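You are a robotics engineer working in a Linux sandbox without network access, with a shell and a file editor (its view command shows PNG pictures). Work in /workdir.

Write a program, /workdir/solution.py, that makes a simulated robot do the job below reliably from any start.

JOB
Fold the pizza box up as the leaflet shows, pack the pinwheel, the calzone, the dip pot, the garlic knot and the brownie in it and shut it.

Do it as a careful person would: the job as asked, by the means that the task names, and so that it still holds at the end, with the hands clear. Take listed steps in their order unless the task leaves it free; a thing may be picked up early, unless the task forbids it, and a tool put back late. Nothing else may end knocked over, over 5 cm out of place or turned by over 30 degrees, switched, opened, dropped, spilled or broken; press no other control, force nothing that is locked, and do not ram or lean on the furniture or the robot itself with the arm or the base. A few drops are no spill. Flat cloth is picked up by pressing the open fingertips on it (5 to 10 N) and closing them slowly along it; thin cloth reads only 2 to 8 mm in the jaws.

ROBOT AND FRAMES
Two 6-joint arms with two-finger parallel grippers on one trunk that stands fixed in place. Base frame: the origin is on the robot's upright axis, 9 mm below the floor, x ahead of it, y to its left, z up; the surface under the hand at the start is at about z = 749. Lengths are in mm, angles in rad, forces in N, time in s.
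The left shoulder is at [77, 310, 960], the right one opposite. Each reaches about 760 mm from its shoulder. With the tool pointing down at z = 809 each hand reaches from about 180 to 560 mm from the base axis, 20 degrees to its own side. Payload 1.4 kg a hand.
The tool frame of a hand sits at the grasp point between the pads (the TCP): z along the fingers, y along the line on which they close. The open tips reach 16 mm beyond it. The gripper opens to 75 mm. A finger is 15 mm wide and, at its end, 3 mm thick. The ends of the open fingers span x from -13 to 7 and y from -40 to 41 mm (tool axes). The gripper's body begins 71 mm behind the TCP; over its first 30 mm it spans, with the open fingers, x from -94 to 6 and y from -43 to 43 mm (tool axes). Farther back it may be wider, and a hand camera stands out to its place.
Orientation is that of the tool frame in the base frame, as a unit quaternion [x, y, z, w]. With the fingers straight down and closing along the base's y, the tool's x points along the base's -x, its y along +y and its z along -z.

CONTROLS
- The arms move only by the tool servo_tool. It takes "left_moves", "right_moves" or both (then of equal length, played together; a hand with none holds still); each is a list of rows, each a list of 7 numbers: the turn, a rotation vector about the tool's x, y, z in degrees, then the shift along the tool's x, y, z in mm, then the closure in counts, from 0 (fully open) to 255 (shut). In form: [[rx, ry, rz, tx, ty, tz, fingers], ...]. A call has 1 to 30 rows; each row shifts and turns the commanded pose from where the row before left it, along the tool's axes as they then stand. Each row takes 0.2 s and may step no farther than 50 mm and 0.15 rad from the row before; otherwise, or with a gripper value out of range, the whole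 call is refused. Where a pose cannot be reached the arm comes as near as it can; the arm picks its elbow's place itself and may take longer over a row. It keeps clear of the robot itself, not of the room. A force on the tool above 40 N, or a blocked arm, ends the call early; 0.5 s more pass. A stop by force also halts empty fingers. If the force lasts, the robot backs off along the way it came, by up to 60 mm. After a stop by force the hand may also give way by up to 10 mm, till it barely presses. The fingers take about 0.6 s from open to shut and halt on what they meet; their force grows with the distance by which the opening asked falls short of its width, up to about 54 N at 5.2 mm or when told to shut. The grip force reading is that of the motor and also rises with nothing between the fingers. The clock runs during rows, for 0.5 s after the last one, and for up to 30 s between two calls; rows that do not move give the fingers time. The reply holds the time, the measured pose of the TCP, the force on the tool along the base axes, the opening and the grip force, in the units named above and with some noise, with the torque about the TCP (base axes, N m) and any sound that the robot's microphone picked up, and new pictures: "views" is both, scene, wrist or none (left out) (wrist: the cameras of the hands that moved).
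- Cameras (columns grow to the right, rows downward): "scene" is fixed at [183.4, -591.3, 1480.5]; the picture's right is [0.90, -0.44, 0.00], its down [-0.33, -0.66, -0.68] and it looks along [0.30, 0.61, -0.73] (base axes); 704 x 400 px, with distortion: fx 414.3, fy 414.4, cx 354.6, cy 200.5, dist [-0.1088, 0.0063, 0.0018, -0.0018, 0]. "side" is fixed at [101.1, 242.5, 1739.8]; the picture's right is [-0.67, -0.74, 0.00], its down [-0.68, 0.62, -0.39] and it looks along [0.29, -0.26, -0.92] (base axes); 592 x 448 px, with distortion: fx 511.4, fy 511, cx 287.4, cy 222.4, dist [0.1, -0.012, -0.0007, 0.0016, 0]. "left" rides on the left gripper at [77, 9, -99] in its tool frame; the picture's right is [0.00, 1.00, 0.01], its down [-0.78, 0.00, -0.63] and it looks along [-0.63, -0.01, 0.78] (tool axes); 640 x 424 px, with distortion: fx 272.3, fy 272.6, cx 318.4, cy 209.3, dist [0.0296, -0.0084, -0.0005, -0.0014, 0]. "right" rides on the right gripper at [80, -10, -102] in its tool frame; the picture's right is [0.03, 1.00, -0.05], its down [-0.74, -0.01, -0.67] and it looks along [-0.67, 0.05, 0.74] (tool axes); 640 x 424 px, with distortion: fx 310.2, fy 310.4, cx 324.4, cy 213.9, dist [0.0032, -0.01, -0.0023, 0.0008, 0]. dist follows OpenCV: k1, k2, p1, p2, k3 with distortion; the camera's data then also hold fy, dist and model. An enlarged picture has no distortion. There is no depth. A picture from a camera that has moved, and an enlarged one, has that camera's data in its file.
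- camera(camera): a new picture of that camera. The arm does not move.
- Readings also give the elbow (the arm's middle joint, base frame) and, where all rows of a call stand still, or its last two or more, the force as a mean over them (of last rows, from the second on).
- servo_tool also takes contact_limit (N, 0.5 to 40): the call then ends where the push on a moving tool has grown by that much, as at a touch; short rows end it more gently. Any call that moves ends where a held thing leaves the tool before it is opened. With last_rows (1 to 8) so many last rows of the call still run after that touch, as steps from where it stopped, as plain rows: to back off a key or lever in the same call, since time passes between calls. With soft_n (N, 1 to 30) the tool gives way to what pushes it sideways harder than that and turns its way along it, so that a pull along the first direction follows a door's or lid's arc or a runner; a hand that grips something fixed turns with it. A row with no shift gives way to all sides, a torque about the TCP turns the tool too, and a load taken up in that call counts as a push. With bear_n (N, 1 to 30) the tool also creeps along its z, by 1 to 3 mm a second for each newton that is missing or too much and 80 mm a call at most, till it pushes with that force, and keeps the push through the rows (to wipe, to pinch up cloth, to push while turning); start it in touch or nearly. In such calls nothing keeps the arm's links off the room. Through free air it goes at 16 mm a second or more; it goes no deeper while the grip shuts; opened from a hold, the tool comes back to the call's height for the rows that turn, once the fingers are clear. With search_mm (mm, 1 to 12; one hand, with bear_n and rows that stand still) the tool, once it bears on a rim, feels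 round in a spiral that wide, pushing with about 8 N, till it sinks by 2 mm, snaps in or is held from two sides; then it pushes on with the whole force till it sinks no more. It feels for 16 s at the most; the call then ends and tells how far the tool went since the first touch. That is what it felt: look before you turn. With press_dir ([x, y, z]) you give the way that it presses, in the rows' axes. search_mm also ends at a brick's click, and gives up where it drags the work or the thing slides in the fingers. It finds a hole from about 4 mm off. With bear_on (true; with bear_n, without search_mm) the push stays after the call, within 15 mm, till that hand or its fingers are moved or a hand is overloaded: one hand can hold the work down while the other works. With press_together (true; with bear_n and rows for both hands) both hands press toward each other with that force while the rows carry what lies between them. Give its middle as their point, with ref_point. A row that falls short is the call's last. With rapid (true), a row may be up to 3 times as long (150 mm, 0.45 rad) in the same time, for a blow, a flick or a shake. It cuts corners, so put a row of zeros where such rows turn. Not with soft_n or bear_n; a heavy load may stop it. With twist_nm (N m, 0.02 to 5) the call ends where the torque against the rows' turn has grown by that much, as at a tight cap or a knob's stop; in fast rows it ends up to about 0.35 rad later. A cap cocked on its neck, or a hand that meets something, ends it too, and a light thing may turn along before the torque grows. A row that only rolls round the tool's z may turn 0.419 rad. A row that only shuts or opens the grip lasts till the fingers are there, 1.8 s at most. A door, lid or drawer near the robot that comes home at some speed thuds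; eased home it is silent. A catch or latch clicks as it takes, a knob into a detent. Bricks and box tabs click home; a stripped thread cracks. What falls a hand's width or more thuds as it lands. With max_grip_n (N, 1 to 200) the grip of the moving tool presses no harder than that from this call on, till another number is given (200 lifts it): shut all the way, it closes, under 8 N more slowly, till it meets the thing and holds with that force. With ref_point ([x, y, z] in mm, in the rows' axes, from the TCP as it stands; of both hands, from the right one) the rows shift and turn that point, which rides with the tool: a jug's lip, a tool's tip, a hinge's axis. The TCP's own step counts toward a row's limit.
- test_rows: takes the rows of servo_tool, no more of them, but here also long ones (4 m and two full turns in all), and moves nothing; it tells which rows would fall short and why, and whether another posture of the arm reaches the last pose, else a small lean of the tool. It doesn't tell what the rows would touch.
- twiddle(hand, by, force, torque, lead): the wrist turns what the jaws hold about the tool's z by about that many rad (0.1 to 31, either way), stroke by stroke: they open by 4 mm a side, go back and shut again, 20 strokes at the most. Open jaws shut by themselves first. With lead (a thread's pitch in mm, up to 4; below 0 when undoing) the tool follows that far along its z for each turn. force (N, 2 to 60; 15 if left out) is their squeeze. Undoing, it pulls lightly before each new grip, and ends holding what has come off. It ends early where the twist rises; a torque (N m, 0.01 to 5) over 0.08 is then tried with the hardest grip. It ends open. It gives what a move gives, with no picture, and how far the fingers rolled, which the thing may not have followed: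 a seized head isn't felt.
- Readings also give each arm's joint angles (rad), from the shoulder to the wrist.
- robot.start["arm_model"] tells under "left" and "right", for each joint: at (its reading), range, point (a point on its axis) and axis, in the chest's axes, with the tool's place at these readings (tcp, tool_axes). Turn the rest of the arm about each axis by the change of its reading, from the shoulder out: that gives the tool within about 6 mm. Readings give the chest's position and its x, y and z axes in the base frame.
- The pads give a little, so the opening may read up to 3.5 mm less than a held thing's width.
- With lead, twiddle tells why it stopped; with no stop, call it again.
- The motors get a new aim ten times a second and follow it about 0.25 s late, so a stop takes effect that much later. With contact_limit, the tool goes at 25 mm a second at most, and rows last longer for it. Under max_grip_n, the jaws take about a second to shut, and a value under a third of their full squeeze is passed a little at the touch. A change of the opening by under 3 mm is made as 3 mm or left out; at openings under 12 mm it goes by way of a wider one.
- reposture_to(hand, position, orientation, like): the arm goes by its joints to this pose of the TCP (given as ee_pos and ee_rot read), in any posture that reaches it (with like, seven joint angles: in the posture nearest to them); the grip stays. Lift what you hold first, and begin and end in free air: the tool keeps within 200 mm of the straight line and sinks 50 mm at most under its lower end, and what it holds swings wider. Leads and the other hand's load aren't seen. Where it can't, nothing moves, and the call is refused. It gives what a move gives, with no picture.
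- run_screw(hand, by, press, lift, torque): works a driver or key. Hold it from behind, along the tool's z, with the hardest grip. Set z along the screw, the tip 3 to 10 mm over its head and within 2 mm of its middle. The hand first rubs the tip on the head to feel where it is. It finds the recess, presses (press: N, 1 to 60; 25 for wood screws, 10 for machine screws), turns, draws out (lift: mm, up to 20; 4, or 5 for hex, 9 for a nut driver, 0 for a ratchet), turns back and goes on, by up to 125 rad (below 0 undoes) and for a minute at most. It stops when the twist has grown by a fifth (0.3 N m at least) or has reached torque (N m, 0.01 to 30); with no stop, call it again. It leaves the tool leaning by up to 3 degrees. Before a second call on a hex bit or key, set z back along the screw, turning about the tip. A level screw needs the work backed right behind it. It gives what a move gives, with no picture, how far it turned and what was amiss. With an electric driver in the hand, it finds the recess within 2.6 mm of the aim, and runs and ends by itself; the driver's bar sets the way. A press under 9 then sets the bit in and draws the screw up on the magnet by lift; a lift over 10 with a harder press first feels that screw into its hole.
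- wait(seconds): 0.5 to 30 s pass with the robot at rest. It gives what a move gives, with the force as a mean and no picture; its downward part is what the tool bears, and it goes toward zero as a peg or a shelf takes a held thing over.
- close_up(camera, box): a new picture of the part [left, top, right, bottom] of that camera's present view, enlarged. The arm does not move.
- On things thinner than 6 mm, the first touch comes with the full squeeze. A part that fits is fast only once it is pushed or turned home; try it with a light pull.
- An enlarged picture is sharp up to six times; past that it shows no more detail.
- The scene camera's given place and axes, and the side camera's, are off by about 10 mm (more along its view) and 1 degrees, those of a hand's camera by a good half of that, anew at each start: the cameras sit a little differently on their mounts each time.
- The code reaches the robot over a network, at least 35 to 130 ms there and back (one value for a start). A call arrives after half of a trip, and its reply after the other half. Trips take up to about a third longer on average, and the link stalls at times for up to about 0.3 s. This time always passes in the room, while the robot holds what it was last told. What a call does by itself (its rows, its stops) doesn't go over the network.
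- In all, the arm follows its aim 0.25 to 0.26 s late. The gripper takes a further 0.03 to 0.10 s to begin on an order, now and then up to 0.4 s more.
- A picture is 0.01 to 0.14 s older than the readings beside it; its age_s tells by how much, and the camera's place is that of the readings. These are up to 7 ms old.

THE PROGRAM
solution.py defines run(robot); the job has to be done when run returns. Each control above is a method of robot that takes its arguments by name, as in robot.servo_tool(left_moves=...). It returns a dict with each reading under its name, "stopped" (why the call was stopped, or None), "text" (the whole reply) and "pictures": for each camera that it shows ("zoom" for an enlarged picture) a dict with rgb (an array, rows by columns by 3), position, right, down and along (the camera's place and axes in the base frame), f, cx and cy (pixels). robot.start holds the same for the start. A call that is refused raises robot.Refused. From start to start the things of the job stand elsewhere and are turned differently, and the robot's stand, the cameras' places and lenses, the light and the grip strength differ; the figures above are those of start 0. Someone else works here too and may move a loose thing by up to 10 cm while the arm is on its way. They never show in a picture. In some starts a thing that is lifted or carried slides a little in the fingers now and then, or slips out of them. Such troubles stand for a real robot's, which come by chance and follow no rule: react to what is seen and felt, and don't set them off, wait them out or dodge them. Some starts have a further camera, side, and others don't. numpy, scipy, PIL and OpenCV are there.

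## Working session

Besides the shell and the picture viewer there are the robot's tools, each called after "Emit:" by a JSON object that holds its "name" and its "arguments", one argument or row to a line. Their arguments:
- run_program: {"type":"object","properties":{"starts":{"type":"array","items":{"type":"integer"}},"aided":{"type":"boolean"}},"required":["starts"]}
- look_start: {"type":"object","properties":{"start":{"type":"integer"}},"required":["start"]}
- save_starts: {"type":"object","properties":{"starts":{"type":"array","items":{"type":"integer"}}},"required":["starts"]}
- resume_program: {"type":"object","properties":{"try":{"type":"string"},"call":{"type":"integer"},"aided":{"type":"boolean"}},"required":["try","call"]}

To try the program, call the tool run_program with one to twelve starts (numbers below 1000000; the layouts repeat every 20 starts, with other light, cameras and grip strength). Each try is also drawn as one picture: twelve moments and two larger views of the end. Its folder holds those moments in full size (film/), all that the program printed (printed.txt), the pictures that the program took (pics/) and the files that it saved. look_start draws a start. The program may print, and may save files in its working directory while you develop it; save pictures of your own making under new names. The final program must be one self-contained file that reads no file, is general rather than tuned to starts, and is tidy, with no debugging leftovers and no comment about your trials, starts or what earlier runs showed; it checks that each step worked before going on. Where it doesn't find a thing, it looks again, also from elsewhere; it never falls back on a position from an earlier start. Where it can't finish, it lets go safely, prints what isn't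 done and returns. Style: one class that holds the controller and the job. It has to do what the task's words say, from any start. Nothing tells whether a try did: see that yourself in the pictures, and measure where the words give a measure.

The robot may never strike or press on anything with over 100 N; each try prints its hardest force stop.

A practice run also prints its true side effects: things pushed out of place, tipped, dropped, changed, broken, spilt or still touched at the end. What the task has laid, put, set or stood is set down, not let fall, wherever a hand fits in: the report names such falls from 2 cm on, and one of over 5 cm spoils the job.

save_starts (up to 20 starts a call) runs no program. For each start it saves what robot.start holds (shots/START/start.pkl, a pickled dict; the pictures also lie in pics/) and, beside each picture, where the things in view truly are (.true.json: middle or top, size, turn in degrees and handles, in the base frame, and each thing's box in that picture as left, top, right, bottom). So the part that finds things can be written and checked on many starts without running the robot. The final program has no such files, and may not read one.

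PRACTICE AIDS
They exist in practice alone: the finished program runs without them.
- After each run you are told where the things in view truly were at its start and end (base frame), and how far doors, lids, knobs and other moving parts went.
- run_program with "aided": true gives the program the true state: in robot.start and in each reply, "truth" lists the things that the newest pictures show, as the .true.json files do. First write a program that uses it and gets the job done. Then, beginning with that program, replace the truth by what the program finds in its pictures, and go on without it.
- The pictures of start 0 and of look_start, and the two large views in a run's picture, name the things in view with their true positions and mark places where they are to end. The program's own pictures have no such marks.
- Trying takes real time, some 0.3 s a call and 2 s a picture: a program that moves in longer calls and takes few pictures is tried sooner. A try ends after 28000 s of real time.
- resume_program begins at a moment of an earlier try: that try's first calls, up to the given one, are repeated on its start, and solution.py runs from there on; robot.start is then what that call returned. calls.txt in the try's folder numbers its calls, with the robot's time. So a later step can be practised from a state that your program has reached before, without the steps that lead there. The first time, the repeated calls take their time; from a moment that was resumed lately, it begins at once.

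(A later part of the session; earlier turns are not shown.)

```bash
cd /workdir && cat src/a_head.py src/b_routines.py
```

```text
"""Fold a pizza box from its flat blank, pack five pieces of food in it and shut it.

Lengths are in mm. The box frame has its origin on the table under the middle of the
base, x across the box (away from the robot), y toward the lid and z up.
"""
import re
from contextlib import suppress

import cv2
import numpy as np
from scipy.ndimage import map_coordinates
from scipy.optimize import least_squares
from scipy.spatial.distance import cdist
from scipy.spatial.transform import Rotation

SIDE = {"left": 1.0, "right": -1.0}
OTHER = {"left": "right", "right": "left"}
ACROSS, ALONG, UP = np.eye(3)
NONE = np.zeros(3)
DOWN = np.diag([-1.0, 1.0, -1.0])
OPEN, SHUT = 75.0, 0.0
PLACE = ("x", "y", "z", "yaw")

# The arms: link lengths, joint limits, joint stiffness (N m / rad), friction (rad) and weights (N).
TCP = np.array([44.0, 0.0, 166.3])
TIP = np.array([1.5, 0.0, 15.0])
TIP_CORNERS = np.array([[6.3, -38.5, 14.2], [6.3, 38.5, 14.2]])
LOWER = np.array([-2.5, -1.5, 0.42, -1.535, -1.535, -2.059])
UPPER = np.array([2.5, 2.05, 3.05, 1.535, 1.535, 2.059])
STIFFNESS = np.array([80.0, 80.0, 80.0, 10.0, 10.0, 10.0])
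GEAR_FLEX = 0.09
FRICTION = np.radians([0.4, 1.3, 0.95, 1.25, 1.0, 0.72])
PLATE = (np.array([0.0, 0.0, 821.0]), np.eye(3), np.array([162.0, 440.0, 37.0]))
WEIGHTS = 9.81 * np.array([0, 1.47, 0.98, 0.47, 0.4, 0.6])

# What is unknown about an arm, each with its count and expected size.
ARM_ERRORS = {
    "lens": (3, 8.0), "aim": (3, 0.012), "zero": (6, np.radians([1, 1, 1, 4, 4, 4])),
    "shift": (3, 20.0), "lean": (3, 0.02), "sag": (6, np.radians([0, 0.06, 0.06, 0.6, 0.6, 0])),
    "play": (6, 0.002),
}
ERROR_COUNT = sum(count for count, _ in ARM_ERRORS.values())

# The blank: for each panel its parent, a point on its crease, the crease's axis and its outline.
CARD = 3.0


def mirrored(outline):
    return [(-x, y) for x, y in outline[::-1]]


def symmetric(half):
    return half + mirrored(half)


WALL = [(96.5, -98.2), (147.3, -98.2), (147.3, 98.2), (96.5, 98.2)]
FRONT_EAR = [(99.5, -98.2), (99.5, -157.6), (135.2, -157.6), (145.3, -137.6), (145.3, -98.2)]
BACK_EAR = [(145.3, 98.2), (145.3, 136.4), (135.2, 156.4), (99.5, 156.4), (99.5, 98.2)]
WING = [(92.2, 159.0), (100.6, 160.8), (109.3, 166.1), (117.6, 175.4), (126.1, 188.9),
        (134.7, 205.8), (134.7, 321.5), (92.2, 338.3)]
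SLOT = [(34.8, -97.0), (34.8, -92.4), (71.4, -92.4), (71.4, -97.0)]
PANELS = {
    "base": (None, (0, 0), (1, 0), symmetric([(96.5, -101.5), (96.5, 101.5)])),
    "far side": ("base", (96.5, 0), (0, -1), WALL),
    "near side": ("base", (-96.5, 0), (0, 1), mirrored(WALL)),
    "far front ear": ("far side", (122, -98.2), (-1, 0), FRONT_EAR),
    "near front ear": ("near side", (-122, -98.2), (-1, 0), mirrored(FRONT_EAR)),
    "far back ear": ("far side", (122, 98.2), (1, 0), BACK_EAR),
    "near back ear": ("near side", (-122, 98.2), (1, 0), mirrored(BACK_EAR)),
    "front wall": ("base", (0, -101.5), (-1, 0),
                   symmetric([(97.7, -152.6), (97.7, -107.0), (96.5, -101.5)])),
    "wall top": ("front wall", (0, -152.6), (-1, 0), symmetric([(93.5, -159.5), (93.5, -152.6)])),
    "inner wall": ("wall top", (0, -159.5), (-1, 0),
                   symmetric([(36.0, -207.8), (37.5, -210.8), (69.0, -210.8), (70.5, -207.8),
                              (90.5, -207.8), (93.5, -159.5)])),
    "back wall": ("base", (0, 101.5), (1, 0), symmetric([(96.4, 101.5), (96.4, 152.6)])),
    "lid": ("back wall", (0, 152.6), (1, 0), symmetric([(92.2, 152.6), (92.2, 345.5)])),
    "far wing": ("lid", (92.2, 250), (0, -1), WING),
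    "near wing": ("lid", (-92.2, 250), (0, 1), mirrored(WING)),
    "flap": ("lid", (0, 345.5), (1, 0), symmetric([(86.8, 345.5), (75.2, 387.8)])),
}


def about(axis, angle):
    """Turns by angles (rad) about the axis 0, 1 or 2."""
    m, i, j = np.zeros((*np.shape(angle), 3, 3)), (axis + 1) % 3, (axis + 2) % 3
    m[..., axis, axis] = 1
    m[..., i, i] = m[..., j, j] = np.cos(angle)
    m[..., j, i] = np.sin(angle)
    m[..., i, j] = -m[..., j, i]
    return m


def rx(degrees):
    return about(0, np.radians(degrees))


def ry(degrees):
    return about(1, np.radians(degrees))


def rz(degrees):
    return about(2, np.radians(degrees))


def apply(matrices, vectors):
    return (matrices @ np.asarray(vectors, float)[..., None])[..., 0]


def turned(vector):
    return cv2.Rodrigues(np.asarray(vector, float))[0]


def turn_of(matrix):
    return Rotation.from_matrix(matrix).as_rotvec()


def unit(v):
    return v / np.maximum(np.linalg.norm(v, axis=-1, keepdims=True), 1e-9)


def facing(heading, pitch=0.0):
    """Fingers down, their straight edge toward heading; pitch swings the tips that way (degrees)."""
    return rz(heading + 180) @ DOWN @ ry(pitch)


def shoulder(hand):
    return np.array([60.0, 300.0 * SIDE[hand], 960.0])


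def chain(hand, q):
    """The fingertip's place, the tool's axes, and the places and axes of the six joints."""
    r0 = about(2, q[..., 0])
    r1, r2, r3 = (r0 @ about(1, q[..., 1:k].sum(-1)) for k in (2, 3, 4))
    r5 = r3 @ about(0, q[..., 4]) @ about(2, q[..., 5])
    none = 0 * r0[..., 0]
    steps = [none + shoulder(hand), 20 * r0[..., 0], 264 * r1[..., 2], r2 @ [-60, 0, 245], 74 * r3[..., 2], none]
    places = np.cumsum(np.stack(steps, -2), -2)
    axes = np.stack([r0[..., 2], r0[..., 1], r0[..., 1], r0[..., 1], r3[..., 0], r5[..., 2]], -2)
    return places[..., 5, :] + r5 @ (TCP + TIP), r5, places, axes


def inverse(hand, tip, axes):
    """The joint angles for a pose of the fingertip; beyond reach the elbow leaves its range."""
    x, y, z = np.moveaxis(tip - axes @ (TCP + TIP) - shoulder(hand), -1, 0)
    swing = np.arctan2(y, x)
    m = about(2, -swing) @ axes
    pitch = np.arctan2(m[..., 0, 2], m[..., 2, 2]) % (2 * np.pi)
    out, rise = np.hypot(x, y) - 20 - 74 * np.sin(pitch), z - 74 * np.cos(pitch)
    fore = np.hypot(60, 245)
    bend = np.arccos(np.clip((out ** 2 + rise ** 2 - 264 ** 2 - fore ** 2) / (2 * 264 * fore), -1, 1))
    upper = np.arctan2(out, rise) - np.arctan2(fore * np.sin(bend), 264 + fore * np.cos(bend))
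    elbow = bend + np.arctan2(60, 245)
    return np.stack([swing, upper, elbow, pitch - upper - elbow,
                     -np.arcsin(np.clip(m[..., 1, 2], -1, 1)), np.arctan2(m[..., 1, 0], m[..., 1, 1])], -1)


def slack(q):
    """How far the nearest joint is from its limit."""
    return np.minimum(q - LOWER, UPPER - q).min(-1)


def overreach(hand, q, force=NONE, torque=NONE):
    """How far beyond q the command lies when the fingertip exerts a force and a torque (N m)."""
    tip, _, places, axes = chain(hand, q)
    torques = apply(np.cross(axes, tip[..., None, :] - places), force) / 1000 + apply(axes, torque)
    return torques * (1 + GEAR_FLEX) / STIFFNESS


def gravity_torques(hand, q):
    _, r, places, axes = chain(hand, q)
    centres = (places[..., [0, 1, 2, 4, 4, 4], :] + places[..., [0, 2, 3, 4, 4, 4], :]) / 2
    centres += np.array([0, 0, 0, 0, 10, 75])[:, None] * r[..., None, :, 2]
    beyond = np.triu(np.ones((6, 6))) * WEIGHTS
    levers = beyond @ centres - beyond.sum(1)[:, None] * places
    return (axes[..., 1] * levers[..., 0] - axes[..., 0] * levers[..., 1]) / 1000


def reading_error(hand, q, errors):
    """By how much the true joint angles q exceed what the motors read."""
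    tip, turn, places, axes = chain(hand, q)
    rates = np.concatenate([np.cross(axes, (tip - turn @ TIP)[..., None, :] - places) / 1000, axes], -1)
    damped = np.linalg.inv(np.swapaxes(rates, -1, -2) @ rates + 0.0004 * np.eye(6))
    shift = apply(rates, damped[..., :3] @ errors["shift"]) / 1000
    shift /= np.maximum(np.abs(shift).max(-1, keepdims=True) / 0.15, 1)
    return errors["zero"] + errors["sag"] * gravity_torques(hand, q) + shift


def true_pose(hand, q, errors, lag=0.0):
    """Where the fingertip truly is when the motors read q."""
    true = q
    for _ in range(5):
        true = q + reading_error(hand, true, errors)
    tip, axes, _, _ = chain(hand, true + errors["play"] * lag)
    lean = turned(errors["lean"])
    return (tip - shoulder(hand)) @ lean.T + shoulder(hand), lean @ axes


def unpack_errors(vector):
    errors, at = {}, 0
    for name, (count, size) in ARM_ERRORS.items():
        errors[name] = vector[at:at + count] * size
        at += count
    return errors


def between(start, stops, step, turn):
    """Poses from start through the stops, at most step (mm) and turn (rad) apart."""
    p, r = start[:2]
    poses = []
    for stop in stops:
        p1, r1 = np.asarray(stop[0], float), stop[1]
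        vector = turn_of(r.T @ r1)
        n = max(1, int(np.ceil(max(np.linalg.norm(p1 - p) / step, np.linalg.norm(vector) / turn))))
        poses += [(p + (p1 - p) * k / n, r @ turned(vector * k / n), *stop[2:]) for k in range(1, n + 1)]
        p, r = p1, r1
    return poses


def panel_frames(box):
    """For each panel the turn and shift that take it from the flat blank to where it is."""
    frames = {"base": (rz(box["yaw"]), np.array([box["x"], box["y"], box["z"]]))}
    for name, (parent, point, axis, _) in PANELS.items():
        if parent:
            r0, t0 = frames[parent]
            fold = turned(np.radians(box[name]) * np.array([*axis, 0.0]))
            pivot = np.array([*point, CARD / 2])
            frames[name] = (r0 @ fold, t0 + r0 @ (pivot - fold @ pivot))
    return frames


def rod(first, last, count):
    return np.linspace(first, last, count)


FINGER_BALLS = np.concatenate([
    rod((5, 1, 14, 2), (-1, 10, -48, 8), 9), rod((-2, 1, 14, 2), (-38, 7, -30, 7), 7),
    rod((-48, 8, -37, 7), (-84, 11, -54, 8), 4), rod((-3, 15, -62, 10), (-85, 15, -62, 10), 7),
    rod((-6, 5, -8, 5), (-24, 11, -42, 11), 4)])
BODY_BALLS = np.concatenate([
    *(rod((x, -30, -83, 12), (x, 30, -83, 12), 4) for x in (-82, -44, -6)),
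    rod((-44, 0, -110, 29), (-44, 0, -150, 29), 3), rod((0, 0, -102, 7), (75, 0, -113, 7), 7),
    [(90, 0, -115, 17)]])


def hand_balls(tip, axes, width):
    """Balls (centre and radius) that fill the fingers, the gripper and its camera."""
    finger = FINGER_BALLS + [0, width / 2, 0, 0]
    balls = np.concatenate([finger, finger * [1, -1, 1, 1], BODY_BALLS])
    centres = tip[..., None, :] + (balls[:, :3] - TIP) @ np.swapaxes(axes, -1, -2)
    return np.concatenate([centres, np.broadcast_to(balls[:, 3:], (*centres.shape[:-1], 1))], -1)


def arm_balls(hand, tip, axes, width):
    """The balls of a hand and those of its arm."""
    _, _, places, turns = chain(hand, inverse(hand, tip, axes))
    _, top, elbow, wrist, hub, _ = np.moveaxis(places, -2, 0)
    centres = np.concatenate([rod(hub, hub - 72 * turns[..., 4, :], 3), rod(wrist, elbow, 7), rod(elbow, top, 6)])
    radii = np.broadcast_to([33] * 3 + [46] + [33] * 6 + [45] * 6, (*tip.shape[:-1], 16))
    return np.concatenate([hand_balls(tip, axes, width),
                           np.concatenate([np.moveaxis(centres, 0, -2), radii[..., None]], -1)], -2)


def block_gaps(balls, block):
    """How far balls are from a block, given by its middle, axes and half sizes."""
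    middle, axes, half = block
    out = np.abs((balls[..., :3] - middle) @ axes) - half
    return np.linalg.norm(np.maximum(out, 0), axis=-1) + np.minimum(out.max(-1), 0) - balls[..., 3]


def hull_lines(outline):
    corners = cv2.convexHull(np.float32(outline))[:, 0].astype(float)
    normals = unit(np.roll(corners, -1, 0) - corners)[:, ::-1] * [1, -1]
    return normals, np.sum(normals * corners, 1)


HULLS = {name: hull_lines(panel[3]) for name, panel in PANELS.items()}


def panel_gaps(balls, frames, name):
    """How far balls are from one panel of the box."""
    flat = (balls[..., :3] - frames[name][1]) @ frames[name][0]
    beside = np.max(flat[..., :2] @ HULLS[name][0].T - HULLS[name][1], -1)
    above = np.abs(flat[..., 2] - CARD / 2) - CARD / 2
    return np.hypot(np.maximum(beside, 0), np.maximum(above, 0)) - balls[..., 3]


def ball_gaps(balls, others):
    """How far balls are from the nearest of some others."""
    gaps = cdist(balls[..., :3].reshape(-1, 3), others[:, :3]) - others[:, 3]
    return gaps.min(1).reshape(balls.shape[:-1]) - balls[..., 3]


def behind_balls(eye, points, balls):
    """Which points are hidden from the eye by balls."""
    centres = balls[..., :3] - eye
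    ahead = centres @ unit(points - eye).T
    beside = np.sum(centres ** 2, -1, keepdims=True) - ahead ** 2
    return np.any((beside < balls[..., 3:] ** 2) & (ahead > 40) & (ahead < np.linalg.norm(points - eye, axis=1)), -2)


def project(view, points):
    """The pixels of points in a view, and which of them lie in the picture."""
    d = (np.asarray(points, float) - view["position"]) @ view["axes"]
    depth = np.maximum(d[..., 2], 1.0)
    x, y = np.clip(d[..., 0] / depth, -2, 2), np.clip(d[..., 1] / depth, -2, 2)
    k1, k2, p1, p2, _ = view["dist"]
    r2 = x * x + y * y
    k = 1 + k1 * r2 + k2 * r2 * r2
    u = view["cx"] + view["f"] * (x * k + 2 * p1 * x * y + p2 * (r2 + 2 * x * x))
    v = view["cy"] + view["fy"] * (y * k + p1 * (r2 + 2 * y * y) + 2 * p2 * x * y)
    rows, columns = view["rgb"].shape[:2]
    corner = (max(view["cx"], columns - view["cx"]) ** 2 + max(view["cy"], rows - view["cy"]) ** 2)
    inside = (d[..., 2] > 20) & (r2 < 1.6 * corner / view["f"] ** 2)
    return np.stack([u, v], -1), inside & (u > 3) & (u < columns - 4) & (v > 3) & (v < rows - 4)


def sample(image, pixels, order=1):
    return map_coordinates(image, [pixels[..., 1], pixels[..., 0]], order=order, mode="nearest")


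def cut_edges(step=3.0):
    """Points along the cut edges of the flat blank, with their outward normals and panels."""
    outlines = [(name, panel[3]) for name, panel in PANELS.items()]
    shapes = [np.float32(outline) for _, outline in outlines]
    points, normals, owners = [], [], []
    for index, (name, outline) in enumerate(outlines + [("base", SLOT), ("base", mirrored(SLOT))]):
        corners = np.array(outline)
        for a, b in zip(corners, np.roll(corners, -1, 0)):
            length, along = np.linalg.norm(b - a), unit(b - a)
            normal = np.array([along[1], -along[0]])
            for s in np.linspace(2, length - 2, int(max(length - 1.5, 0) / step)):
                point = a + along * s
                beside = tuple(map(float, point + 0.7 * normal))
                if index >= len(shapes) or all(cv2.pointPolygonTest(o, beside, False) < 0 for o in shapes):
                    points.append([*point, CARD])
                    normals.append([*normal, 0.0])
                    owners.append(list(PANELS).index(name))
    return np.array(points), np.array(normals), np.array(owners)


EDGE_POINTS, EDGE_NORMALS, EDGE_OWNERS = cut_edges()


def folded(box, points=EDGE_POINTS, owners=EDGE_OWNERS):
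    """Where points of the flat blank are when it is placed and folded as box tells."""
    frames = panel_frames(box)
    turns, shifts = (np.array([frames[name][k] for name in PANELS]) for k in (0, 1))
    return apply(turns[owners], points) + shifts[owners]


# Routines: lists of acts in the box frame. They are first checked for room, then performed.

def stop(point, axes, contact=TIP, force=NONE, torque=NONE):
    """The fingertip's pose and load when the tool's point contact is at point and exerts a force."""
    offset = axes @ (np.asarray(contact) - TIP)
    return point - offset, axes, np.asarray(force, float), torque + np.cross(offset, force) / 1000


def act(hand, opening, *stops, step=12, rest=0, squeeze=200, firm=0):
    """A hand goes through stops; with firm, it aims up to that much farther to get to each."""
    return {"hand": hand, "opening": opening, "stops": stops, "step": step, "rest": rest,
            "squeeze": squeeze, "firm": firm}


def arc(degrees):
    """The direction that rises from the box's front over the top to its back."""
    return rx(-degrees) @ -ALONG


def leaning(degrees):
    """Jaws along the box, the hand leaning toward its front."""
    return rx(degrees) @ facing(180)


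def outward(hand, pitch=0.0):
    """Jaws across the box, the camera toward the hand's own end of it."""
    return facing(180 - 90 * SIDE[hand], pitch)


def pressed(hand, y, force, work):
    """Do work while the open fingertips of a hand pin the card to the table."""
    def tips(z, load=0.0):
        return stop((0, y, z), outward(hand, -33), (7, 0, 16), -load * UP)

    return [act(hand, OPEN, tips(90), tips(8), tips(3), tips(3, 3), tips(3, force / 2), tips(3, force), step=15),
            *work, act(hand, OPEN, tips(3, force / 2), tips(3), tips(10), tips(90), step=20)]


def gripping(hand, point, axes):
    """Take hold of an upright wall from above."""
    return [act(hand, 56, stop(point + 75 * UP, axes), stop(point, axes), step=15, rest=1),
            act(hand, SHUT, stop(point, axes), rest=3)]


def releasing(hand, point, axes):
    return [act(hand, SHUT, stop(point, axes, force=3 * UP), rest=1),
            act(hand, 40, stop(point, axes), stop(point, axes), stop(point + 75 * UP, axes), step=20)]


def pinch_side(hand, out):
    """Start a flat side: one finger pins the base while the other presses on the side's edge and lifts it."""
    jaw, axis = np.sign(outward(hand)[0, 1] * out), -out * ALONG
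    beside, anchor = np.array([157.3 * out, 80 * SIDE[hand], 0]), np.array([79.3 * out, 80 * SIDE[hand], 3])

    def outer(z, load=0.0):
        return stop(beside + z * UP, ry(4 * out) @ outward(hand), (1.5, 37.5 * jaw, 16), -load * UP)

    def inner(roll, load, moment=0.0, half=33.5, z=0.0):
        return stop(anchor + z * UP, ry(-roll * out) @ outward(hand), (1.5, -half * jaw, 16),
                    -load * (UP + 0.15 * out * ACROSS), moment * axis)

    return [act(hand, OPEN, outer(90), outer(5), outer(0, 1), rest=1),
            act(hand, OPEN, *(inner(-2.3, load, -0.375, 37.5) for load in (5, 9, 15, 21)), step=3, rest=1),
            act(hand, SHUT, inner(-2.3, 21, -0.45, 37.5), step=3, rest=3, squeeze=20),
            act(hand, SHUT, *(inner(roll, 21, min(0.1, roll / 200)) for roll in np.linspace(2.5, 25, 6)), squeeze=20),
            act(hand, OPEN, inner(25, 12), inner(25, 4), inner(25, 0), inner(12, 0, z=35))]


def fold_side(hand, name, box, top):
    """Bend a side over to the angle top, from where it springs back to upright."""
    out, now = np.sign(PANELS[name][1][0]), box[name]
    hinge, aside = np.array([96.5 * out, 55 * SIDE[hand], 1.5]), 9 * out * ACROSS
    contact = (7, 37.5 * np.sign(outward(hand)[0, 1] * out), 16)

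    def pad(angle, push=0.0, inward=0.0, away=NONE, lap=13):
        spoke, normal = rz(90 * out) @ arc(angle), rz(90 * out) @ arc(angle + 90)
        roll = ry(out * np.interp(angle, [40, 90], [16, 0]))
        point = 50.8 * spoke - roll @ UP * min(lap, 50.8 * spoke[2] - 1) if angle < 90 else 38 * spoke
        force = push * unit(normal - UP * (angle > 125)) - inward * spoke
        return stop(hinge + point - 1.5 * normal + away, roll @ outward(hand, -23), contact, force)

    work = pinch_side(hand, out) if now < 13 else []
    if now < 26:
        low = max(now, 9)
        work += [act(hand, OPEN, pad(low, away=aside + 40 * UP), pad(low, away=aside)),
                 act(hand, OPEN, pad(low, 0, 3), pad(low, 0, 7),
                     *(pad(a, min(3, (a - low) / 4), min(7, 11 - a / 6), lap=8) for a in np.linspace(low + 4, 58, 7)),
                     pad(50), pad(30, away=aside), step=8)]
    start = np.clip(now, 30, 75)
    work += [act(hand, OPEN, pad(start, away=aside + (now >= 26) * 50 * UP), pad(start, away=aside)),
             act(hand, OPEN, *(pad(a, np.clip((a - max(now, 30)) / 6, 0, 3.5), 2.5 * (a < 60))
                               for a in np.arange(start, 125, 12)), step=6, firm=25),
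             act(hand, OPEN, pad(132, 5), pad(140, 10), *[pad(top, 14)] * 9, step=5, firm=35),
             act(hand, OPEN, pad(135, 4), *(pad(a) for a in (120, 100, 80, 65)), pad(65, away=60 * UP), step=15)]
    return pressed(OTHER[hand], -66 * SIDE[hand], 21, work)


def fold_ear(name, box, top):
    """Sweep an ear round its upright crease with the shut fingers while the other hand holds its side."""
    out, end = np.sign(PANELS[name][1])
    hand = "left" if end > 0 else "right"
    hold, axes = np.array([98 * out, -62 * end, 28]), outward(OTHER[hand], -33)

    def finger(angle, push=0.0, z=28.0):
        turn = rz((angle - 19) * out * end)
        return stop([96.5 * out, 98.2 * end, z] + turn @ (42 * end * ALONG), outward(hand, -26),
                    force=rz(angle * out * end) @ (-push * out * ACROSS))

    start = box[name] - 16
    return [*gripping(OTHER[hand], hold, axes), act(OTHER[hand], SHUT, stop(hold, axes, force=-15 * UP)),
            act(hand, SHUT, finger(start, z=95), finger(start), step=15),
            act(hand, SHUT, *(finger(a, min(2, (a - start - 16) / 10)) for a in np.linspace(start + 20, top, 9)),
                *[finger(top, 2)] * 7, step=10, firm=25),
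            act(hand, SHUT, *(finger(a) for a in np.linspace(top, 75, 5)), finger(75, z=95), step=16),
            *releasing(OTHER[hand], hold, axes)]


def fold_front(wall):
    """Raise the front wall, roll its top over the ears and squeeze the tabs into their slots."""
    hold, axes = np.array([97.0 * wall, 30, 28]), outward("left", -20)
    foot, outer, inner = np.array([20.0 * wall, -101.5, 1.5]), (1.5, -37.5, 15), (1.5, 39, 16)

    def under(point, push=NONE):
        return stop(point, leaning(35), outer, push)

    def over(hinge, radius, angle, push):
        point = np.array([0, hinge, 52.6]) + radius * arc(angle) - 3 * arc(angle + 90)
        return stop(point, leaning(min(10, (255 - angle) / 3)), inner, push * arc(angle + 90))

    start = foot - [0, 123, 0.5]
    return [*gripping("left", hold, axes),
            act("right", OPEN, under(start + 90 * UP), under(start), step=15),
            act("left", SHUT, stop(hold + 28 * UP, axes), step=8, rest=1),
            act("right", OPEN, under(foot - [0, 92, 0.5]), under(foot + 92 * arc(15)), step=8),
            act("left", SHUT, stop(hold, axes), stop(hold, axes, force=-15 * UP), step=8),
            act("right", OPEN, *(under(foot + 92 * arc(a), 1.5 * arc(a + 90)) for a in (30, 45, 60, 75, 88)), step=10),
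            act("right", OPEN, *(under(foot + 92 * arc(a)) for a in (75, 60, 45)), under((0, -220, 70)),
                under((0, -270, 70)), stop((0, -195, 62), leaning(10), inner), step=18),
            act("right", OPEN, *(stop([0, -105.5, -16.5] + 106.3 * arc(a), leaning(10), inner, 1.5 * arc(a + 90))
                                 for a in (60, 75, 90)), step=10),
            act("right", OPEN, *(over(-101.5, 39, a, 3.5) for a in (120, 150, 180, 200, 220)),
                *(over(-94.6, 34, a, 4) for a in (225, 240, 255)), step=8, firm=2),
            act("right", OPEN, stop((0, -108, 12), leaning(0)), step=8, rest=1)], releasing("left", hold, axes)


FRONT_GRIP = np.array([0.0, -98.0, 22.0])


def held(work):
    """Do work while the right hand holds the box by its front wall."""
    return [*gripping("right", FRONT_GRIP, leaning(0)),
            act("right", SHUT, stop(FRONT_GRIP, leaning(0), force=-8 * UP, torque=-0.1 * ACROSS)),
            *work, *releasing("right", FRONT_GRIP, leaning(0))]


def on_lid(wall, lid, along, outside=0.0, x=0.0):
    """A point on the lid, so far from its crease, at these angles of the back wall and the lid."""
    return [x, 101.5, 1.5] + 51.1 * arc(180 - wall) + along * arc(180 - wall - lid) + outside * arc(270 - wall - lid)


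def raise_lid():
    """Tip the box to get a finger under the lid, then swing the back wall and the lid up."""
    def pad(point):
        return stop(point, leaning(-35), (1.5, 37.5, 15))

    way = [pad(on_lid(min(a, 90), max(a - 90, 0), 205, x=30)) for a in (10, 25, 40, 55, 70, 90, 105, 122)]
    return held([act("left", OPEN, pad((30, 405, 80)), pad((30, 405, 4)), step=15),
                 act("right", SHUT, stop(FRONT_GRIP + 10 * UP, leaning(9), torque=0.1 * ACROSS), step=5, rest=1),
                 act("left", OPEN, pad((30, 364, 4)), way[0], step=10),
                 act("right", SHUT, stop(FRONT_GRIP, leaning(0), force=-10 * UP, torque=-0.12 * ACROSS), step=5),
                 act("left", OPEN, *way[1:], step=20, rest=20),
                 act("left", OPEN, *way[:2:-1], pad(on_lid(48, 0, 290, x=30)), step=25)])


def fold_lid_edge(name, box, top, tilt):
    """Grip a wing or the flap of the raised lid and turn it round its crease."""
    out = np.sign(PANELS[name][1][0])
    point = np.array([120 * out, 305, 1.5] if out else [0, 362, 1.5])
    fingers = rz(-tilt * (out or -1)) @ -ALONG
    edge = np.cross(fingers, UP) * (out or 1)
    axes = np.stack([edge, np.cross(fingers, edge), fingers], 1)

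    def jaws(angle, back=0.0, moment=0.0):
        wall = box["back wall"] if out else np.interp(angle, [0, top], [box["back wall"], 20])
        turn, shift = panel_frames({**box, **dict.fromkeys(PLACE, 0.0), name: angle, "back wall": wall})[name]
        return stop(turn @ (point - back * fingers) + shift, turn @ axes, torque=moment * turn @ [*PANELS[name][2], 0])

    now, end = box[name], 0.57 * top
    return [act("left", OPEN, jaws(now, 80), jaws(now), step=15, rest=1), act("left", SHUT, jaws(now), rest=3),
            act("left", SHUT, *(jaws(a, 0, min(0.15, (a - now) / 130)) for a in np.linspace(now, top, 14)), rest=20),
            act("left", SHUT, *(jaws(a) for a in np.linspace(top, end, 6))),
            act("left", 45, jaws(end), jaws(end), jaws(end, 80), step=15)]


def sliding(force):
    """Set the shut fingertips of both hands on the card."""
    return [act(hand, SHUT, *(stop((0, y, z), facing(180 - 45 * SIDE[hand], -12), force=-load * UP)
                              for z, load in ((90, 0), (8, 0), (4, 0), (4, force / 2), (4, force))), step=15)
            for hand, y in (("left", 190), ("right", -50))]
```

```bash
cd /workdir && cat src/c_motion.py src/d_calib.py
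```

```text
class Trouble(Exception):
    """A step could not be done as planned."""


class PizzaBoxJob:
    """The controller of the two arms and the job itself."""

    def __init__(self, robot):
        self.robot = robot
        self.reading = robot.start
        self.heard = ""
        self.opening = {hand: OPEN for hand in SIDE}
        self.command = {hand: chain(hand, self.joints(hand))[:2] for hand in SIDE}
        self.errors = {hand: unpack_errors(np.zeros(ERROR_COUNT)) for hand in SIDE}
        self.friction = {hand: FRICTION.copy() for hand in SIDE}
        self.bias = {hand: np.zeros(6) for hand in SIDE}
        self.fixed, self.mount = {}, {}
        for name, picture in robot.start["pictures"].items():
            view = self.as_view(name, picture)
            if name in SIDE:
                tip, axes = self.command[name]
                self.mount[name] = (axes.T @ (view["position"] - tip), axes.T @ view["axes"])
            else:
                self.fixed[name] = view
        self.box = dict.fromkeys([*PANELS, *PLACE], 0.0)
        self.blocks = {"plate": PLATE}
        self.table_edge = None
        self.random = np.random.default_rng(0)

    # ------------------------------------------------------------------ moving

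    def joints(self, hand):
        """The motors' angles, sharpened by the finer reading of the tool's place."""
        j, s = self.reading[hand + "_joint angles"], -SIDE[hand]
        q = np.array([s * j[0], j[1], j[3], j[4], s * (j[5] - np.pi / 2), s * j[6]])
        axes = chain(hand, q)[1]
        fine = inverse(hand, self.reading[hand + "_ee_pos"] + axes @ TIP, axes)
        return fine if np.max(np.abs(fine - q)) < 0.02 else q

    def width(self, hand):
        return self.reading[hand + "_gripper_width"]

    def lag(self, hand):
        """How far each motor is from its command."""
        return self.joints(hand) - inverse(hand, *self.command[hand])

    def pose(self, hand):
        """The true place of the fingertip and the true axes of the tool."""
        lag = np.clip(self.lag(hand) / (0.5 * FRICTION), -1, 1)
        flex = GEAR_FLEX * (self.lag(hand) - np.clip(self.lag(hand), -FRICTION, FRICTION))
        return true_pose(hand, self.joints(hand) + flex, self.errors[hand], lag)

    def motor_angles(self, hand, tip, axes):
        """What the motors read when the fingertip truly has this pose."""
        lean = turned(self.errors[hand]["lean"])
        q = inverse(hand, (tip - shoulder(hand)) @ lean + shoulder(hand), lean.T @ axes)
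        return q - reading_error(hand, q, self.errors[hand])

    def rows(self, hand, poses):
        """The rows that lead from the present command through poses of the fingertip."""
        rows, closure = [], int(round(255 * (1 - self.opening[hand] / OPEN)))
        for (p0, r0), (p1, r1) in zip([self.command[hand], *poses], poses):
            row = [*np.degrees(turn_of(r0.T @ r1)), *(r0.T @ (p1 - r1 @ TIP - p0) + TIP)]
            rows.append([*map(float, row), closure])
        return rows

    def play(self, tracks, squeeze=200):
        """Send lists of commanded joint angles, one entry a row, to one or both arms."""
        reach = LOWER - [0, 0, 0.12, 0, 0, 0]
        poses = {hand: [chain(hand, np.clip(q, reach, UPPER))[:2] for q in tracks[hand]] for hand in tracks}
        while True:
            poses = {hand: between(self.command[hand], poses[hand], 46, 0.145) for hand in poses}
            count = max(map(len, poses.values()))
            poses = {hand: way + way[-1:] * (count - len(way)) for hand, way in poses.items()}
            done = min(count, 30)
            rows = {hand + "_moves": self.rows(hand, way[:done]) for hand, way in poses.items()}
            verdict = self.robot.test_rows(**rows)["text"]
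            if "short" in verdict:
                self.note("SHORT", verdict[:150], {h: np.degrees(inverse(h, *w[min(done, int(re.search(r"row (\d+)", verdict)[1])) - 1])) for h, w in poses.items()})
                raise Trouble(verdict[verdict.find("("):])
            self.reading = self.robot.servo_tool(**rows, max_grip_n=squeeze)
            self.command.update({hand: way[done - 1] for hand, way in poses.items()})
            self.heard += "".join(re.findall(r"heard:.*", self.reading["text"]))
            if stopped := self.reading["stopped"]:
                self.command = {hand: chain(hand, self.joints(hand))[:2] for hand in SIDE}
                if "left the tool" not in stopped:
                    raise Trouble(stopped)
                done = int(re.search(r"\d+", stopped + " 1")[0])
            if done >= count:
                return
            poses = {hand: way[done:] for hand, way in poses.items()}

    def lead(self, hand, q, way):
        """What a command needs beyond q for joints that move that way (-1 to 1) to get there."""
        friction = self.friction[hand].copy()
        friction[1] *= 0.3 + 0.075 * abs(gravity_torques(hand, q)[1])
        return friction * way + self.bias[hand]

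    def track(self, hand, stops, step, rest):
        """Commands that take the fingertip through stops: place, axes and perhaps force and torque."""
        q0, way, track = self.joints(hand), np.zeros(6), []
        for tip, axes, *load in between(self.pose(hand), stops, step, min(0.12, step / 100)):
            q = self.motor_angles(hand, tip, axes)
            way = np.clip(way + (q - q0) / np.radians(0.15), -1, 1)
            track.append(q + self.lead(hand, q, way) + overreach(hand, q, *load))
            q0 = q
        return track + track[-1:] * rest

    def move(self, hand, *stops, step=20, rest=0, squeeze=200):
        self.play({hand: self.track(hand, stops, step, rest)}, squeeze)

    def insist(self, hand, stops, step, most):
        """Push through stops one by one, aiming up to most farther where the hand falls behind."""
        extra = NONE
        for tip, *rest in stops:
            self.move(hand, (tip + extra, *rest), step=step)
            self.note("   insist", np.int32(np.round((tip - self.pose(hand)[0]) @ rz(self.box["yaw"]))))
            extra = extra + 0.6 * (tip - self.pose(hand)[0])
            extra /= max(1, np.linalg.norm(extra) / most)

    def room(self, hand, tips, axes, width, load=()):
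        """How far poses are from the joints' limits, the robot's plate, the tray and the leaflet."""
        q = self.motor_angles(hand, tips, axes)
        balls = arm_balls(hand, tips, axes, width)[..., :-6, :]
        gaps = [block_gaps(balls, block).min(-1) for block in self.blocks.values()]
        as_read = block_gaps(hand_balls(*chain(hand, q + overreach(hand, q, *load))[:2], width), PLATE).min(-1)
        return np.min([*gaps, as_read + 4, 150 * slack(q) - 7, 60 * (q[..., 2] - LOWER[2])], 0)

    def clearance(self, hand, tips, axes, width, other=None):
        """As room, and also from the box and from the other arm in its present or a given pose."""
        balls, frames = arm_balls(hand, tips, axes, width), panel_frames(self.box)
        others = arm_balls(OTHER[hand], *(other or self.pose(OTHER[hand]))[:2], self.width(OTHER[hand]))
        gaps = [panel_gaps(balls, frames, name) for name in PANELS] + [ball_gaps(balls, others)]
        return np.minimum(np.min(gaps, (0, -1)), self.room(hand, tips, axes, width))

    def free_way(self, hand, tip, axes, other):
        """Poses that lead to a pose along a straight line of the joints, arched over what is in the way."""
        start = self.pose(hand)
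        q0, q1 = inverse(hand, *start), inverse(hand, tip, axes)
        count = int(max(np.linalg.norm(tip - start[0]) / 32, np.max(np.abs(q1 - q0)) / 0.12)) + 2
        tips, turns, _, _ = chain(hand, np.linspace(q0, q1, count))
        tips[:, 2] = np.maximum(tips[:, 2], min(start[0][2], tip[2]))
        arch = np.abs(np.sin(np.linspace(0, np.pi, count)))[:, None] ** 0.7
        bulges = np.array([(x, y * SIDE[hand], z) for x in (0, 60) for y in (0, 90) for z in (0, 50, 100, 170)])
        ways = tips + arch * bulges[:, None]
        gaps = self.clearance(hand, ways, np.broadcast_to(turns, (*ways.shape, 3)), OPEN, other)
        costs = np.sum(np.maximum(22 - gaps, 0) ** 2, 1) + np.linalg.norm(bulges, axis=1)
        return list(zip(ways[costs.argmin()], turns))[1:]

    def swing(self, goals, rest=0):
        """Take one or both hands to poses through free air."""
        self.play({hand: self.track(hand, self.free_way(hand, *goal[:2], goals.get(OTHER[hand])), 44, rest)
                   for hand, goal in goals.items()})

    def parking(self, hand):
        """A pose to the side in which the arm hides little of the table from the scene camera."""
        table = np.array([(x, y, 760.0) for x in range(200, 600, 40) for y in range(-350, 351, 50)])
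        poses = [(np.array([x, y * SIDE[hand], 990.0]), facing(180 + turn * SIDE[hand]))
                 for x, y, turn in ((230, 520, 40), (130, 560, 60), (330, 500, 30), (400, 450, 20))]
        return min(poses, key=lambda pose: behind_balls(self.fixed["scene"]["position"], table,
                                                        arm_balls(hand, *pose, OPEN)).sum() // 8)

    def park(self, *hands):
        self.swing({hand: self.parking(hand) for hand in hands})

    def at(self, x, y, z):
        """A point of the box frame in the base frame."""
        return self.along([x, y, z]) + [self.box["x"], self.box["y"], self.box["z"]]

    def along(self, vector):
        """A direction or axes of the box frame in the base frame."""
        return rz(self.box["yaw"]) @ np.asarray(vector, float)

    def local(self, point):
        """A point of the base frame in the box frame."""
        return (point - self.at(0, 0, 0)) @ rz(self.box["yaw"])

    def placed(self, stops):
        """Stops of the box frame in the base frame."""
        return [(self.at(*tip), *map(self.along, rest)) for tip, *rest in stops]

    def approach(self, routine):
        """Swing the hands to where they begin a routine."""
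        firsts = {part["hand"]: part for part in reversed(routine)}
        self.opening.update({hand: part["opening"] for hand, part in firsts.items()})
        self.swing({hand: self.placed(part["stops"])[0] for hand, part in firsts.items()})

    def perform(self, routine):
        for part in routine:
            hand, stops = part["hand"], self.placed(part["stops"])
            self.opening[hand] = part["opening"]
            if part["firm"]:
                self.insist(hand, stops, part["step"], part["firm"])
            else:
                self.move(hand, *stops, step=part["step"], rest=part["rest"], squeeze=part["squeeze"])
            self.tr(part)

    # ------------------------------------------------------------------ pictures

    @staticmethod
    def as_view(name, picture):
        axes = np.stack([picture["right"], picture["down"], picture["along"]], 1)
        return {"name": name, "rgb": np.asarray(picture["rgb"]), "axes": turned(turn_of(axes)),
                "position": np.array(picture["position"], float), "f": picture["f"],
                "fy": picture.get("fy", picture["f"]), "cx": picture["cx"], "cy": picture["cy"],
                "dist": np.array(picture.get("dist", np.zeros(5)), float)}

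    def camera_pose(self, hand, tip, axes, errors):
        lens, aim = self.mount[hand]
        return tip + axes @ (lens + errors["lens"]), axes @ turned(errors["aim"]) @ aim

    def look(self, name, points=None):
        """A new picture, enlarged round points if given, with the camera's place as well as it is known."""
        if name in SIDE:
            position, axes = self.camera_pose(name, *self.pose(name), self.errors[name])
        else:
            position, axes = self.fixed[name]["position"], self.fixed[name]["axes"]
        if points is None:
            picture = self.robot.camera(camera=name)["pictures"][name]
        else:
            pixels, size = project(self.fixed[name], points)[0], np.array(self.fixed[name]["rgb"].shape[1::-1])
            frame = np.r_[np.clip(pixels.min(0) - 18, 0, size - 40), np.clip(pixels.max(0) + 18, 40, size)]
            picture = self.robot.close_up(camera=name, box=[int(v) for v in frame])["pictures"]["zoom"]
        arms = np.concatenate([arm_balls(hand, *self.pose(hand), self.width(hand)) + [0, 0, 0, 1 if hand == name else 6]
                               for hand in SIDE])
        return {**self.as_view(name, picture), "position": position, "axes": axes, "arms": arms}

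    # ------------------------------------------------------------------ calibration on the flat blank

    def find_blank(self, views, table):
        """Set the box's pose to where the outline of the flat blank fits the views best."""
        cell = 4.0
        xs, ys = np.arange(-150, 950, cell), np.arange(-800, 900, cell)
        grid = np.stack([*np.meshgrid(xs, ys, indexing="ij"), np.full((len(xs), len(ys)), table)], -1)
        best = (-np.inf, None)
        for view in views:
            pixels, inside = project(view, grid)
            plan = np.log(sample(view["rgb"].min(2).astype(np.float32), pixels) + 40)
            plan = cv2.GaussianBlur(plan, (0, 0), 1.2)
            slope = np.stack(np.gradient(plan), -1)
            slope = np.float32(slope / (np.linalg.norm(slope, axis=-1, keepdims=True) + 0.02) * inside[..., None])
            for yaw in np.arange(-60, 60.1, 1.5):
                r = rz(yaw)[:2, :2]
                cells = np.round(EDGE_POINTS[:, :2] @ r.T / cell).astype(int)
                low = cells.min(0)
                pattern = np.zeros((*(cells.max(0) - low + 1), 2), np.float32)
                np.add.at(pattern, tuple((cells - low).T), -EDGE_NORMALS[:, :2] @ r.T)
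                _, score, _, (j, i) = cv2.minMaxLoc(cv2.matchTemplate(slope, pattern, cv2.TM_CCORR))
                if score > best[0]:
                    best = (score, {"x": xs[i - low[0]], "y": ys[j - low[1]], "z": table - CARD, "yaw": yaw})
        self.box.update(best[1])
        return best[0] / len(EDGE_POINTS)

    def fit_camera(self, view, doubt):
        """The camera's pose in the box frame from the flat blank's outline; doubt is in degrees."""
        turn = self.along(np.eye(3))
        first = turn.T @ (view["position"] - self.at(0, 0, 0))
        hidden = behind_balls(view["position"], folded(self.box), view["arms"]) & (view["name"] in self.fixed)
        view = {**view, "position": first, "axes": turn.T @ view["axes"]}
        light = view["rgb"].min(2).astype(np.float32)
        pixels, inside = project(view, EDGE_POINTS - 12 * EDGE_NORMALS)
        if inside.sum() < 60:
            return None
        white = np.percentile(sample(light, pixels[inside]), 75)
        dark = cv2.morphologyEx(np.uint8(view["rgb"].max(2) < 0.3 * white), cv2.MORPH_OPEN, np.ones((9, 9)))
        free = 1 - cv2.dilate(dark, np.ones((9, 9)))
        soft = cv2.GaussianBlur(np.clip(light / white, 0.5, 0.9), (0, 0), 2.5)
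        scale = 0.015 * np.linalg.norm(EDGE_POINTS - first, axis=1, keepdims=True)
        pairs = np.stack([EDGE_POINTS - scale * EDGE_NORMALS, EDGE_POINTS + scale * EDGE_NORMALS])[:, ::3]

        def contrast(axes):
            pixels, inside = project({**view, "axes": axes}, pairs)
            values = sample(soft, pixels)
            return np.sum(np.clip(values[0] - values[1], -0.15, 0.15) * inside.all(0) * sample(free, pixels[1], 0))

        steps = np.radians(np.linspace(-doubt, doubt, int(doubt / 1.2) * 2 + 1))
        view["axes"] = max((view["axes"] @ turned([a, b, c]) for a in steps for b in steps
                            for c in 0.7 * steps[::2]), key=contrast)
        light = cv2.GaussianBlur(light, (0, 0), 0.7)

        def shifted(x):
            return {**view, "position": view["position"] + x[:3], "axes": view["axes"] @ turned(x[3:] / 200)}

        for reach in (14, 10, 7, 4, 3, 2, 2)[0 if doubt > 4 else 2:]:
            pixels, inside = project(view, EDGE_POINTS)
            along = unit(project(view, EDGE_POINTS + 0.5 * np.cross(UP, EDGE_NORMALS))[0] - pixels)
            normals = along[:, ::-1] * [-1, 1]
            offsets, strength = self.strongest_edge(light, pixels, normals, reach)
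            found = pixels + normals * offsets[:, None]
            inside &= (sample(free, found, 0) > 0) & ~hidden
            use = inside & (strength > 0.03 * white)
            if use.sum() < 60:
                return None

            def misfit(x):
                miss = np.sum((project(shifted(x), EDGE_POINTS[use])[0] - found[use]) * normals[use], 1)
                return np.r_[miss, (view["position"] + x[:3] - first) / 30]

            fit = least_squares(misfit, np.zeros(6), loss="cauchy", f_scale=reach / 5)
            view = shifted(fit.x)
        share = np.sum(np.abs(fit.fun[:-3]) < 0.8) / inside.sum()
        if share < 0.6:
            return None
        spread = np.linalg.inv(fit.jac.T @ fit.jac / 0.6 ** 2 + 1e-4 * np.eye(6)) + 0.3 ** 2 * np.eye(6)
        return {**view, "weight": np.linalg.inv(np.linalg.cholesky(spread)), "white": white, "share": share}

    @staticmethod
    def strongest_edge(image, pixels, normals, reach):
        """How far along each normal the image darkens most steeply, and by how much."""
        steps = np.arange(-reach - 1, reach + 1.01, 0.5)
        profiles = sample(image, pixels[:, None] + normals[:, None] * steps[:, None], 3)
        drops = profiles[:, :-2] - profiles[:, 2:]
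        best, rows = drops[:, 1:-1].argmax(1) + 1, np.arange(len(pixels))
        before, peak, after = drops[rows, best - 1], drops[rows, best], drops[rows, best + 1]
        fine = np.clip(0.25 * (before - after) / np.minimum(before - 2 * peak + after, -1e-6), -0.5, 0.5)
        return steps[best + 1] + fine, peak * (peak >= np.maximum(before, after))

    def find_fingertips(self, hand, view):
        """The pixels of those open fingertips that show against a bright ground."""
        lens, aim = self.mount[hand]
        guesses, _ = project({**view, "position": lens, "axes": aim}, TIP_CORNERS - TIP)
        roots, _ = project({**view, "position": lens, "axes": aim}, [[0, -47, -45], [0, 47, -45]])
        light = cv2.resize(view["rgb"].max(2).astype(np.float32), None, fx=3, fy=3, interpolation=cv2.INTER_CUBIC)
        tips = []
        for index, (guess, root) in enumerate(zip(np.int32(guesses * 3), np.int32(roots * 3))):
            left, top = guess[0] - 180, max(guess[1] - 180, 0)
            window = light[top:root[1], left:left + 360]
            black = np.percentile(window, 4)
            _, labels, stats, _ = cv2.connectedComponentsWithStats(np.uint8(window < 0.55 * black + 0.45 * view["white"]))
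            if len(stats) < 2:
                continue
            ys, xs = np.nonzero(labels == 1 + stats[1:, 4].argmax())
            if ys.min() > 10 and np.ptp(xs[ys < ys.min() + 45]) < 75:
                tips.append((index, (np.array([left + xs[ys < ys.min() + 5].mean() + 0.5, top + ys.min()])) / 3 - 0.5))
        return tips

    def calibration_poses(self, hand, view, count):
        """Varied poses above the blank from which the hand's camera sees much of its outline."""
        random, options = np.random.default_rng(0), []
        for _ in range(3000):
            tip = self.at(*random.uniform([-140, -200, 60], [140, 300, 150]))
            axes = facing(*random.uniform([0, -35], [360, 10])) @ rx(random.uniform(-35, 35))
            q = self.motor_angles(hand, tip, axes)
            lens, aim = self.camera_pose(hand, tip, axes, self.errors[hand])
            if slack(q) < 0.1 or q[2] < 0.7 or min(lens[0], (tip + axes @ [-95, 0, -90])[0], chain(hand, q)[2][4, 0]) < 210:
                continue
            pixels, inside = project({**view, "position": lens, "axes": aim}, self.along(EDGE_POINTS.T).T + self.at(0, 0, 0))
            if np.sum(inside & (pixels[:, 1] < 290)) > 230:
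                options.append((q, tip, axes))
        angles = np.array([option[0] for option in options])
        scaled = angles / angles.std(0)
        chosen = [int(np.argmin(np.linalg.norm(scaled - scaled.mean(0), axis=1)))]
        while len(chosen) < count:
            chosen.append(int(np.argmax(np.linalg.norm(scaled[:, None] - scaled[chosen], axis=2).min(1))))
        return [options[k][1:] for k in sorted(chosen, key=lambda k: angles[k, 5] * SIDE[hand])]

    def survey(self, hand):
        """Look at the flat blank from many poses; note what each tells about the arm."""
        shots, tips, lags = [], [], []
        self.opening[hand] = OPEN
        for tip, axes in self.calibration_poses(hand, self.look(hand), 12):
            before = self.joints(hand)
            self.swing({hand: (tip, axes)}, rest=2)
            q = self.joints(hand)
            lags.append((q - before, self.lag(hand), gravity_torques(hand, q)))
            shot = self.fit_camera(self.look(hand), 9)
            if shot:
                shots.append({**shot, "q": q, "lag": np.clip(self.lag(hand) / (0.5 * FRICTION), -1, 1)})
                tips += self.find_fingertips(hand, shot)
        self.park(hand)
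        moved, lag, load = np.array(lags).transpose(1, 2, 0)
        for j in range(6):
            way = np.sign(moved[j]) * (0.3 + 0.075 * np.abs(load[j]) if j == 1 else 1)
            use = np.abs(moved[j]) > 0.03
            rows = np.r_[np.c_[way, np.ones(len(way))][use], [[1, 0], [0, 1.5]]]
            fit = np.linalg.lstsq(rows, np.r_[-lag[j][use], FRICTION[j], 0], rcond=None)[0]
            self.friction[hand][j], self.bias[hand][j] = fit
        return shots, {k: np.median([p for i, p in tips if i == k], 0) for k in {i for i, _ in tips}}

    def adjust(self, shots, tips, fixed):
        """Fit the errors of both arms and the blank's pose to all that the cameras saw."""
        stacks = {hand: {key: np.array([shot[key] for shot in shots[hand]])
                         for key in ("q", "lag", "weight", "position", "axes")} for hand in SIDE}

        def miss(shot, position, axes, x):
            return np.concatenate([(position - x[:3]) @ rz(x[3]) - shot["position"],
                                   200 * turn_of(np.swapaxes(shot["axes"], -1, -2) @ rz(-x[3]) @ axes)], -1)

        def arm_misfit(hand, x, vector):
            errors, stack = unpack_errors(vector), stacks[hand]
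            poses = self.camera_pose(hand, *true_pose(hand, stack["q"], errors, stack["lag"]), errors)
            misses = apply(stack["weight"], miss(stack, *poses, x))
            misses /= (1 + np.sum(misses ** 2, 1, keepdims=True) / 16) ** 0.3
            middle = np.array([350.0, 200 * SIDE[hand], 850.0])
            drift = true_pose(hand, inverse(hand, middle, DOWN), errors)[0] - middle
            lens, aim = self.camera_pose(hand, TIP, np.eye(3), errors)
            pixels, _ = project({**shots[hand][0], "position": lens, "axes": aim}, TIP_CORNERS)
            return np.concatenate([vector, misses.ravel(), drift / 5,
                                   *((pixels[k] - seen) / 0.7 for k, seen in tips[hand].items())])

        def misfit(x):
            parts = [arm_misfit(hand, x, vector) for hand, vector in zip(SIDE, x[4:].reshape(2, -1))]
            for name, shot in fixed.items():
                parts.append(miss(shot, self.fixed[name]["position"], self.fixed[name]["axes"], x) / [12, 12, 12, 3, 3, 3])
            return np.concatenate(parts)

        fit = least_squares(misfit, np.r_[[self.box[k] for k in PLACE], np.zeros(2 * ERROR_COUNT)], max_nfev=15)
        self.box.update(zip(PLACE, fit.x))
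        self.errors = dict(zip(SIDE, map(unpack_errors, fit.x[4:].reshape(2, -1))))
        for name, shot in fixed.items():
            self.fixed[name].update(position=self.at(*shot["position"]), axes=self.along(shot["axes"]))
        return float(np.sqrt(np.mean(fit.fun ** 2)))

    def sight_blank(self):
        """Find the blank with the fixed cameras; gives their poses in its frame."""
        shots, places = {}, []
        for name in self.fixed:
            view = self.look(name)
            self.find_blank([view], 745.0)
            if shot := self.fit_camera(view, 3):
                turn = view["axes"] @ shot["axes"].T
                yaw = np.degrees(np.arctan2(turn[1, 0], turn[0, 0]))
                places.append([*(view["position"] - turn @ shot["position"]), yaw])
                close = self.look(name, EDGE_POINTS @ turn.T + places[-1][:3])
                close.update(position=self.at(*shot["position"]), axes=self.along(shot["axes"]))
                fine = self.fit_camera(close, 0) or shot
                shots[name] = {**shot, "position": fine["position"], "axes": fine["axes"]}
                self.note(name, shot["share"], fine["share"], fine["position"] - shot["position"])
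        if not shots:
            raise Trouble("the flat blank is not in view")
        self.box.update(zip(PLACE, np.mean(places, 0)))
        return shots

    def calibrate(self):
        """Find the blank and use it to measure how the arms and cameras truly stand."""
        self.park(*SIDE)
        fixed, shots, tips = self.sight_blank(), {}, {}
        for hand in SIDE:
            shots[hand], tips[hand] = self.survey(hand)
            self.note(hand, len(shots[hand]), tips[hand], np.degrees(self.friction[hand]), np.degrees(self.bias[hand]))
        rms = self.adjust(shots, tips, fixed)
        self.note("adjusted", rms, [self.box[k] for k in PLACE])
        self.keep("cal", (shots, tips, fixed))
```

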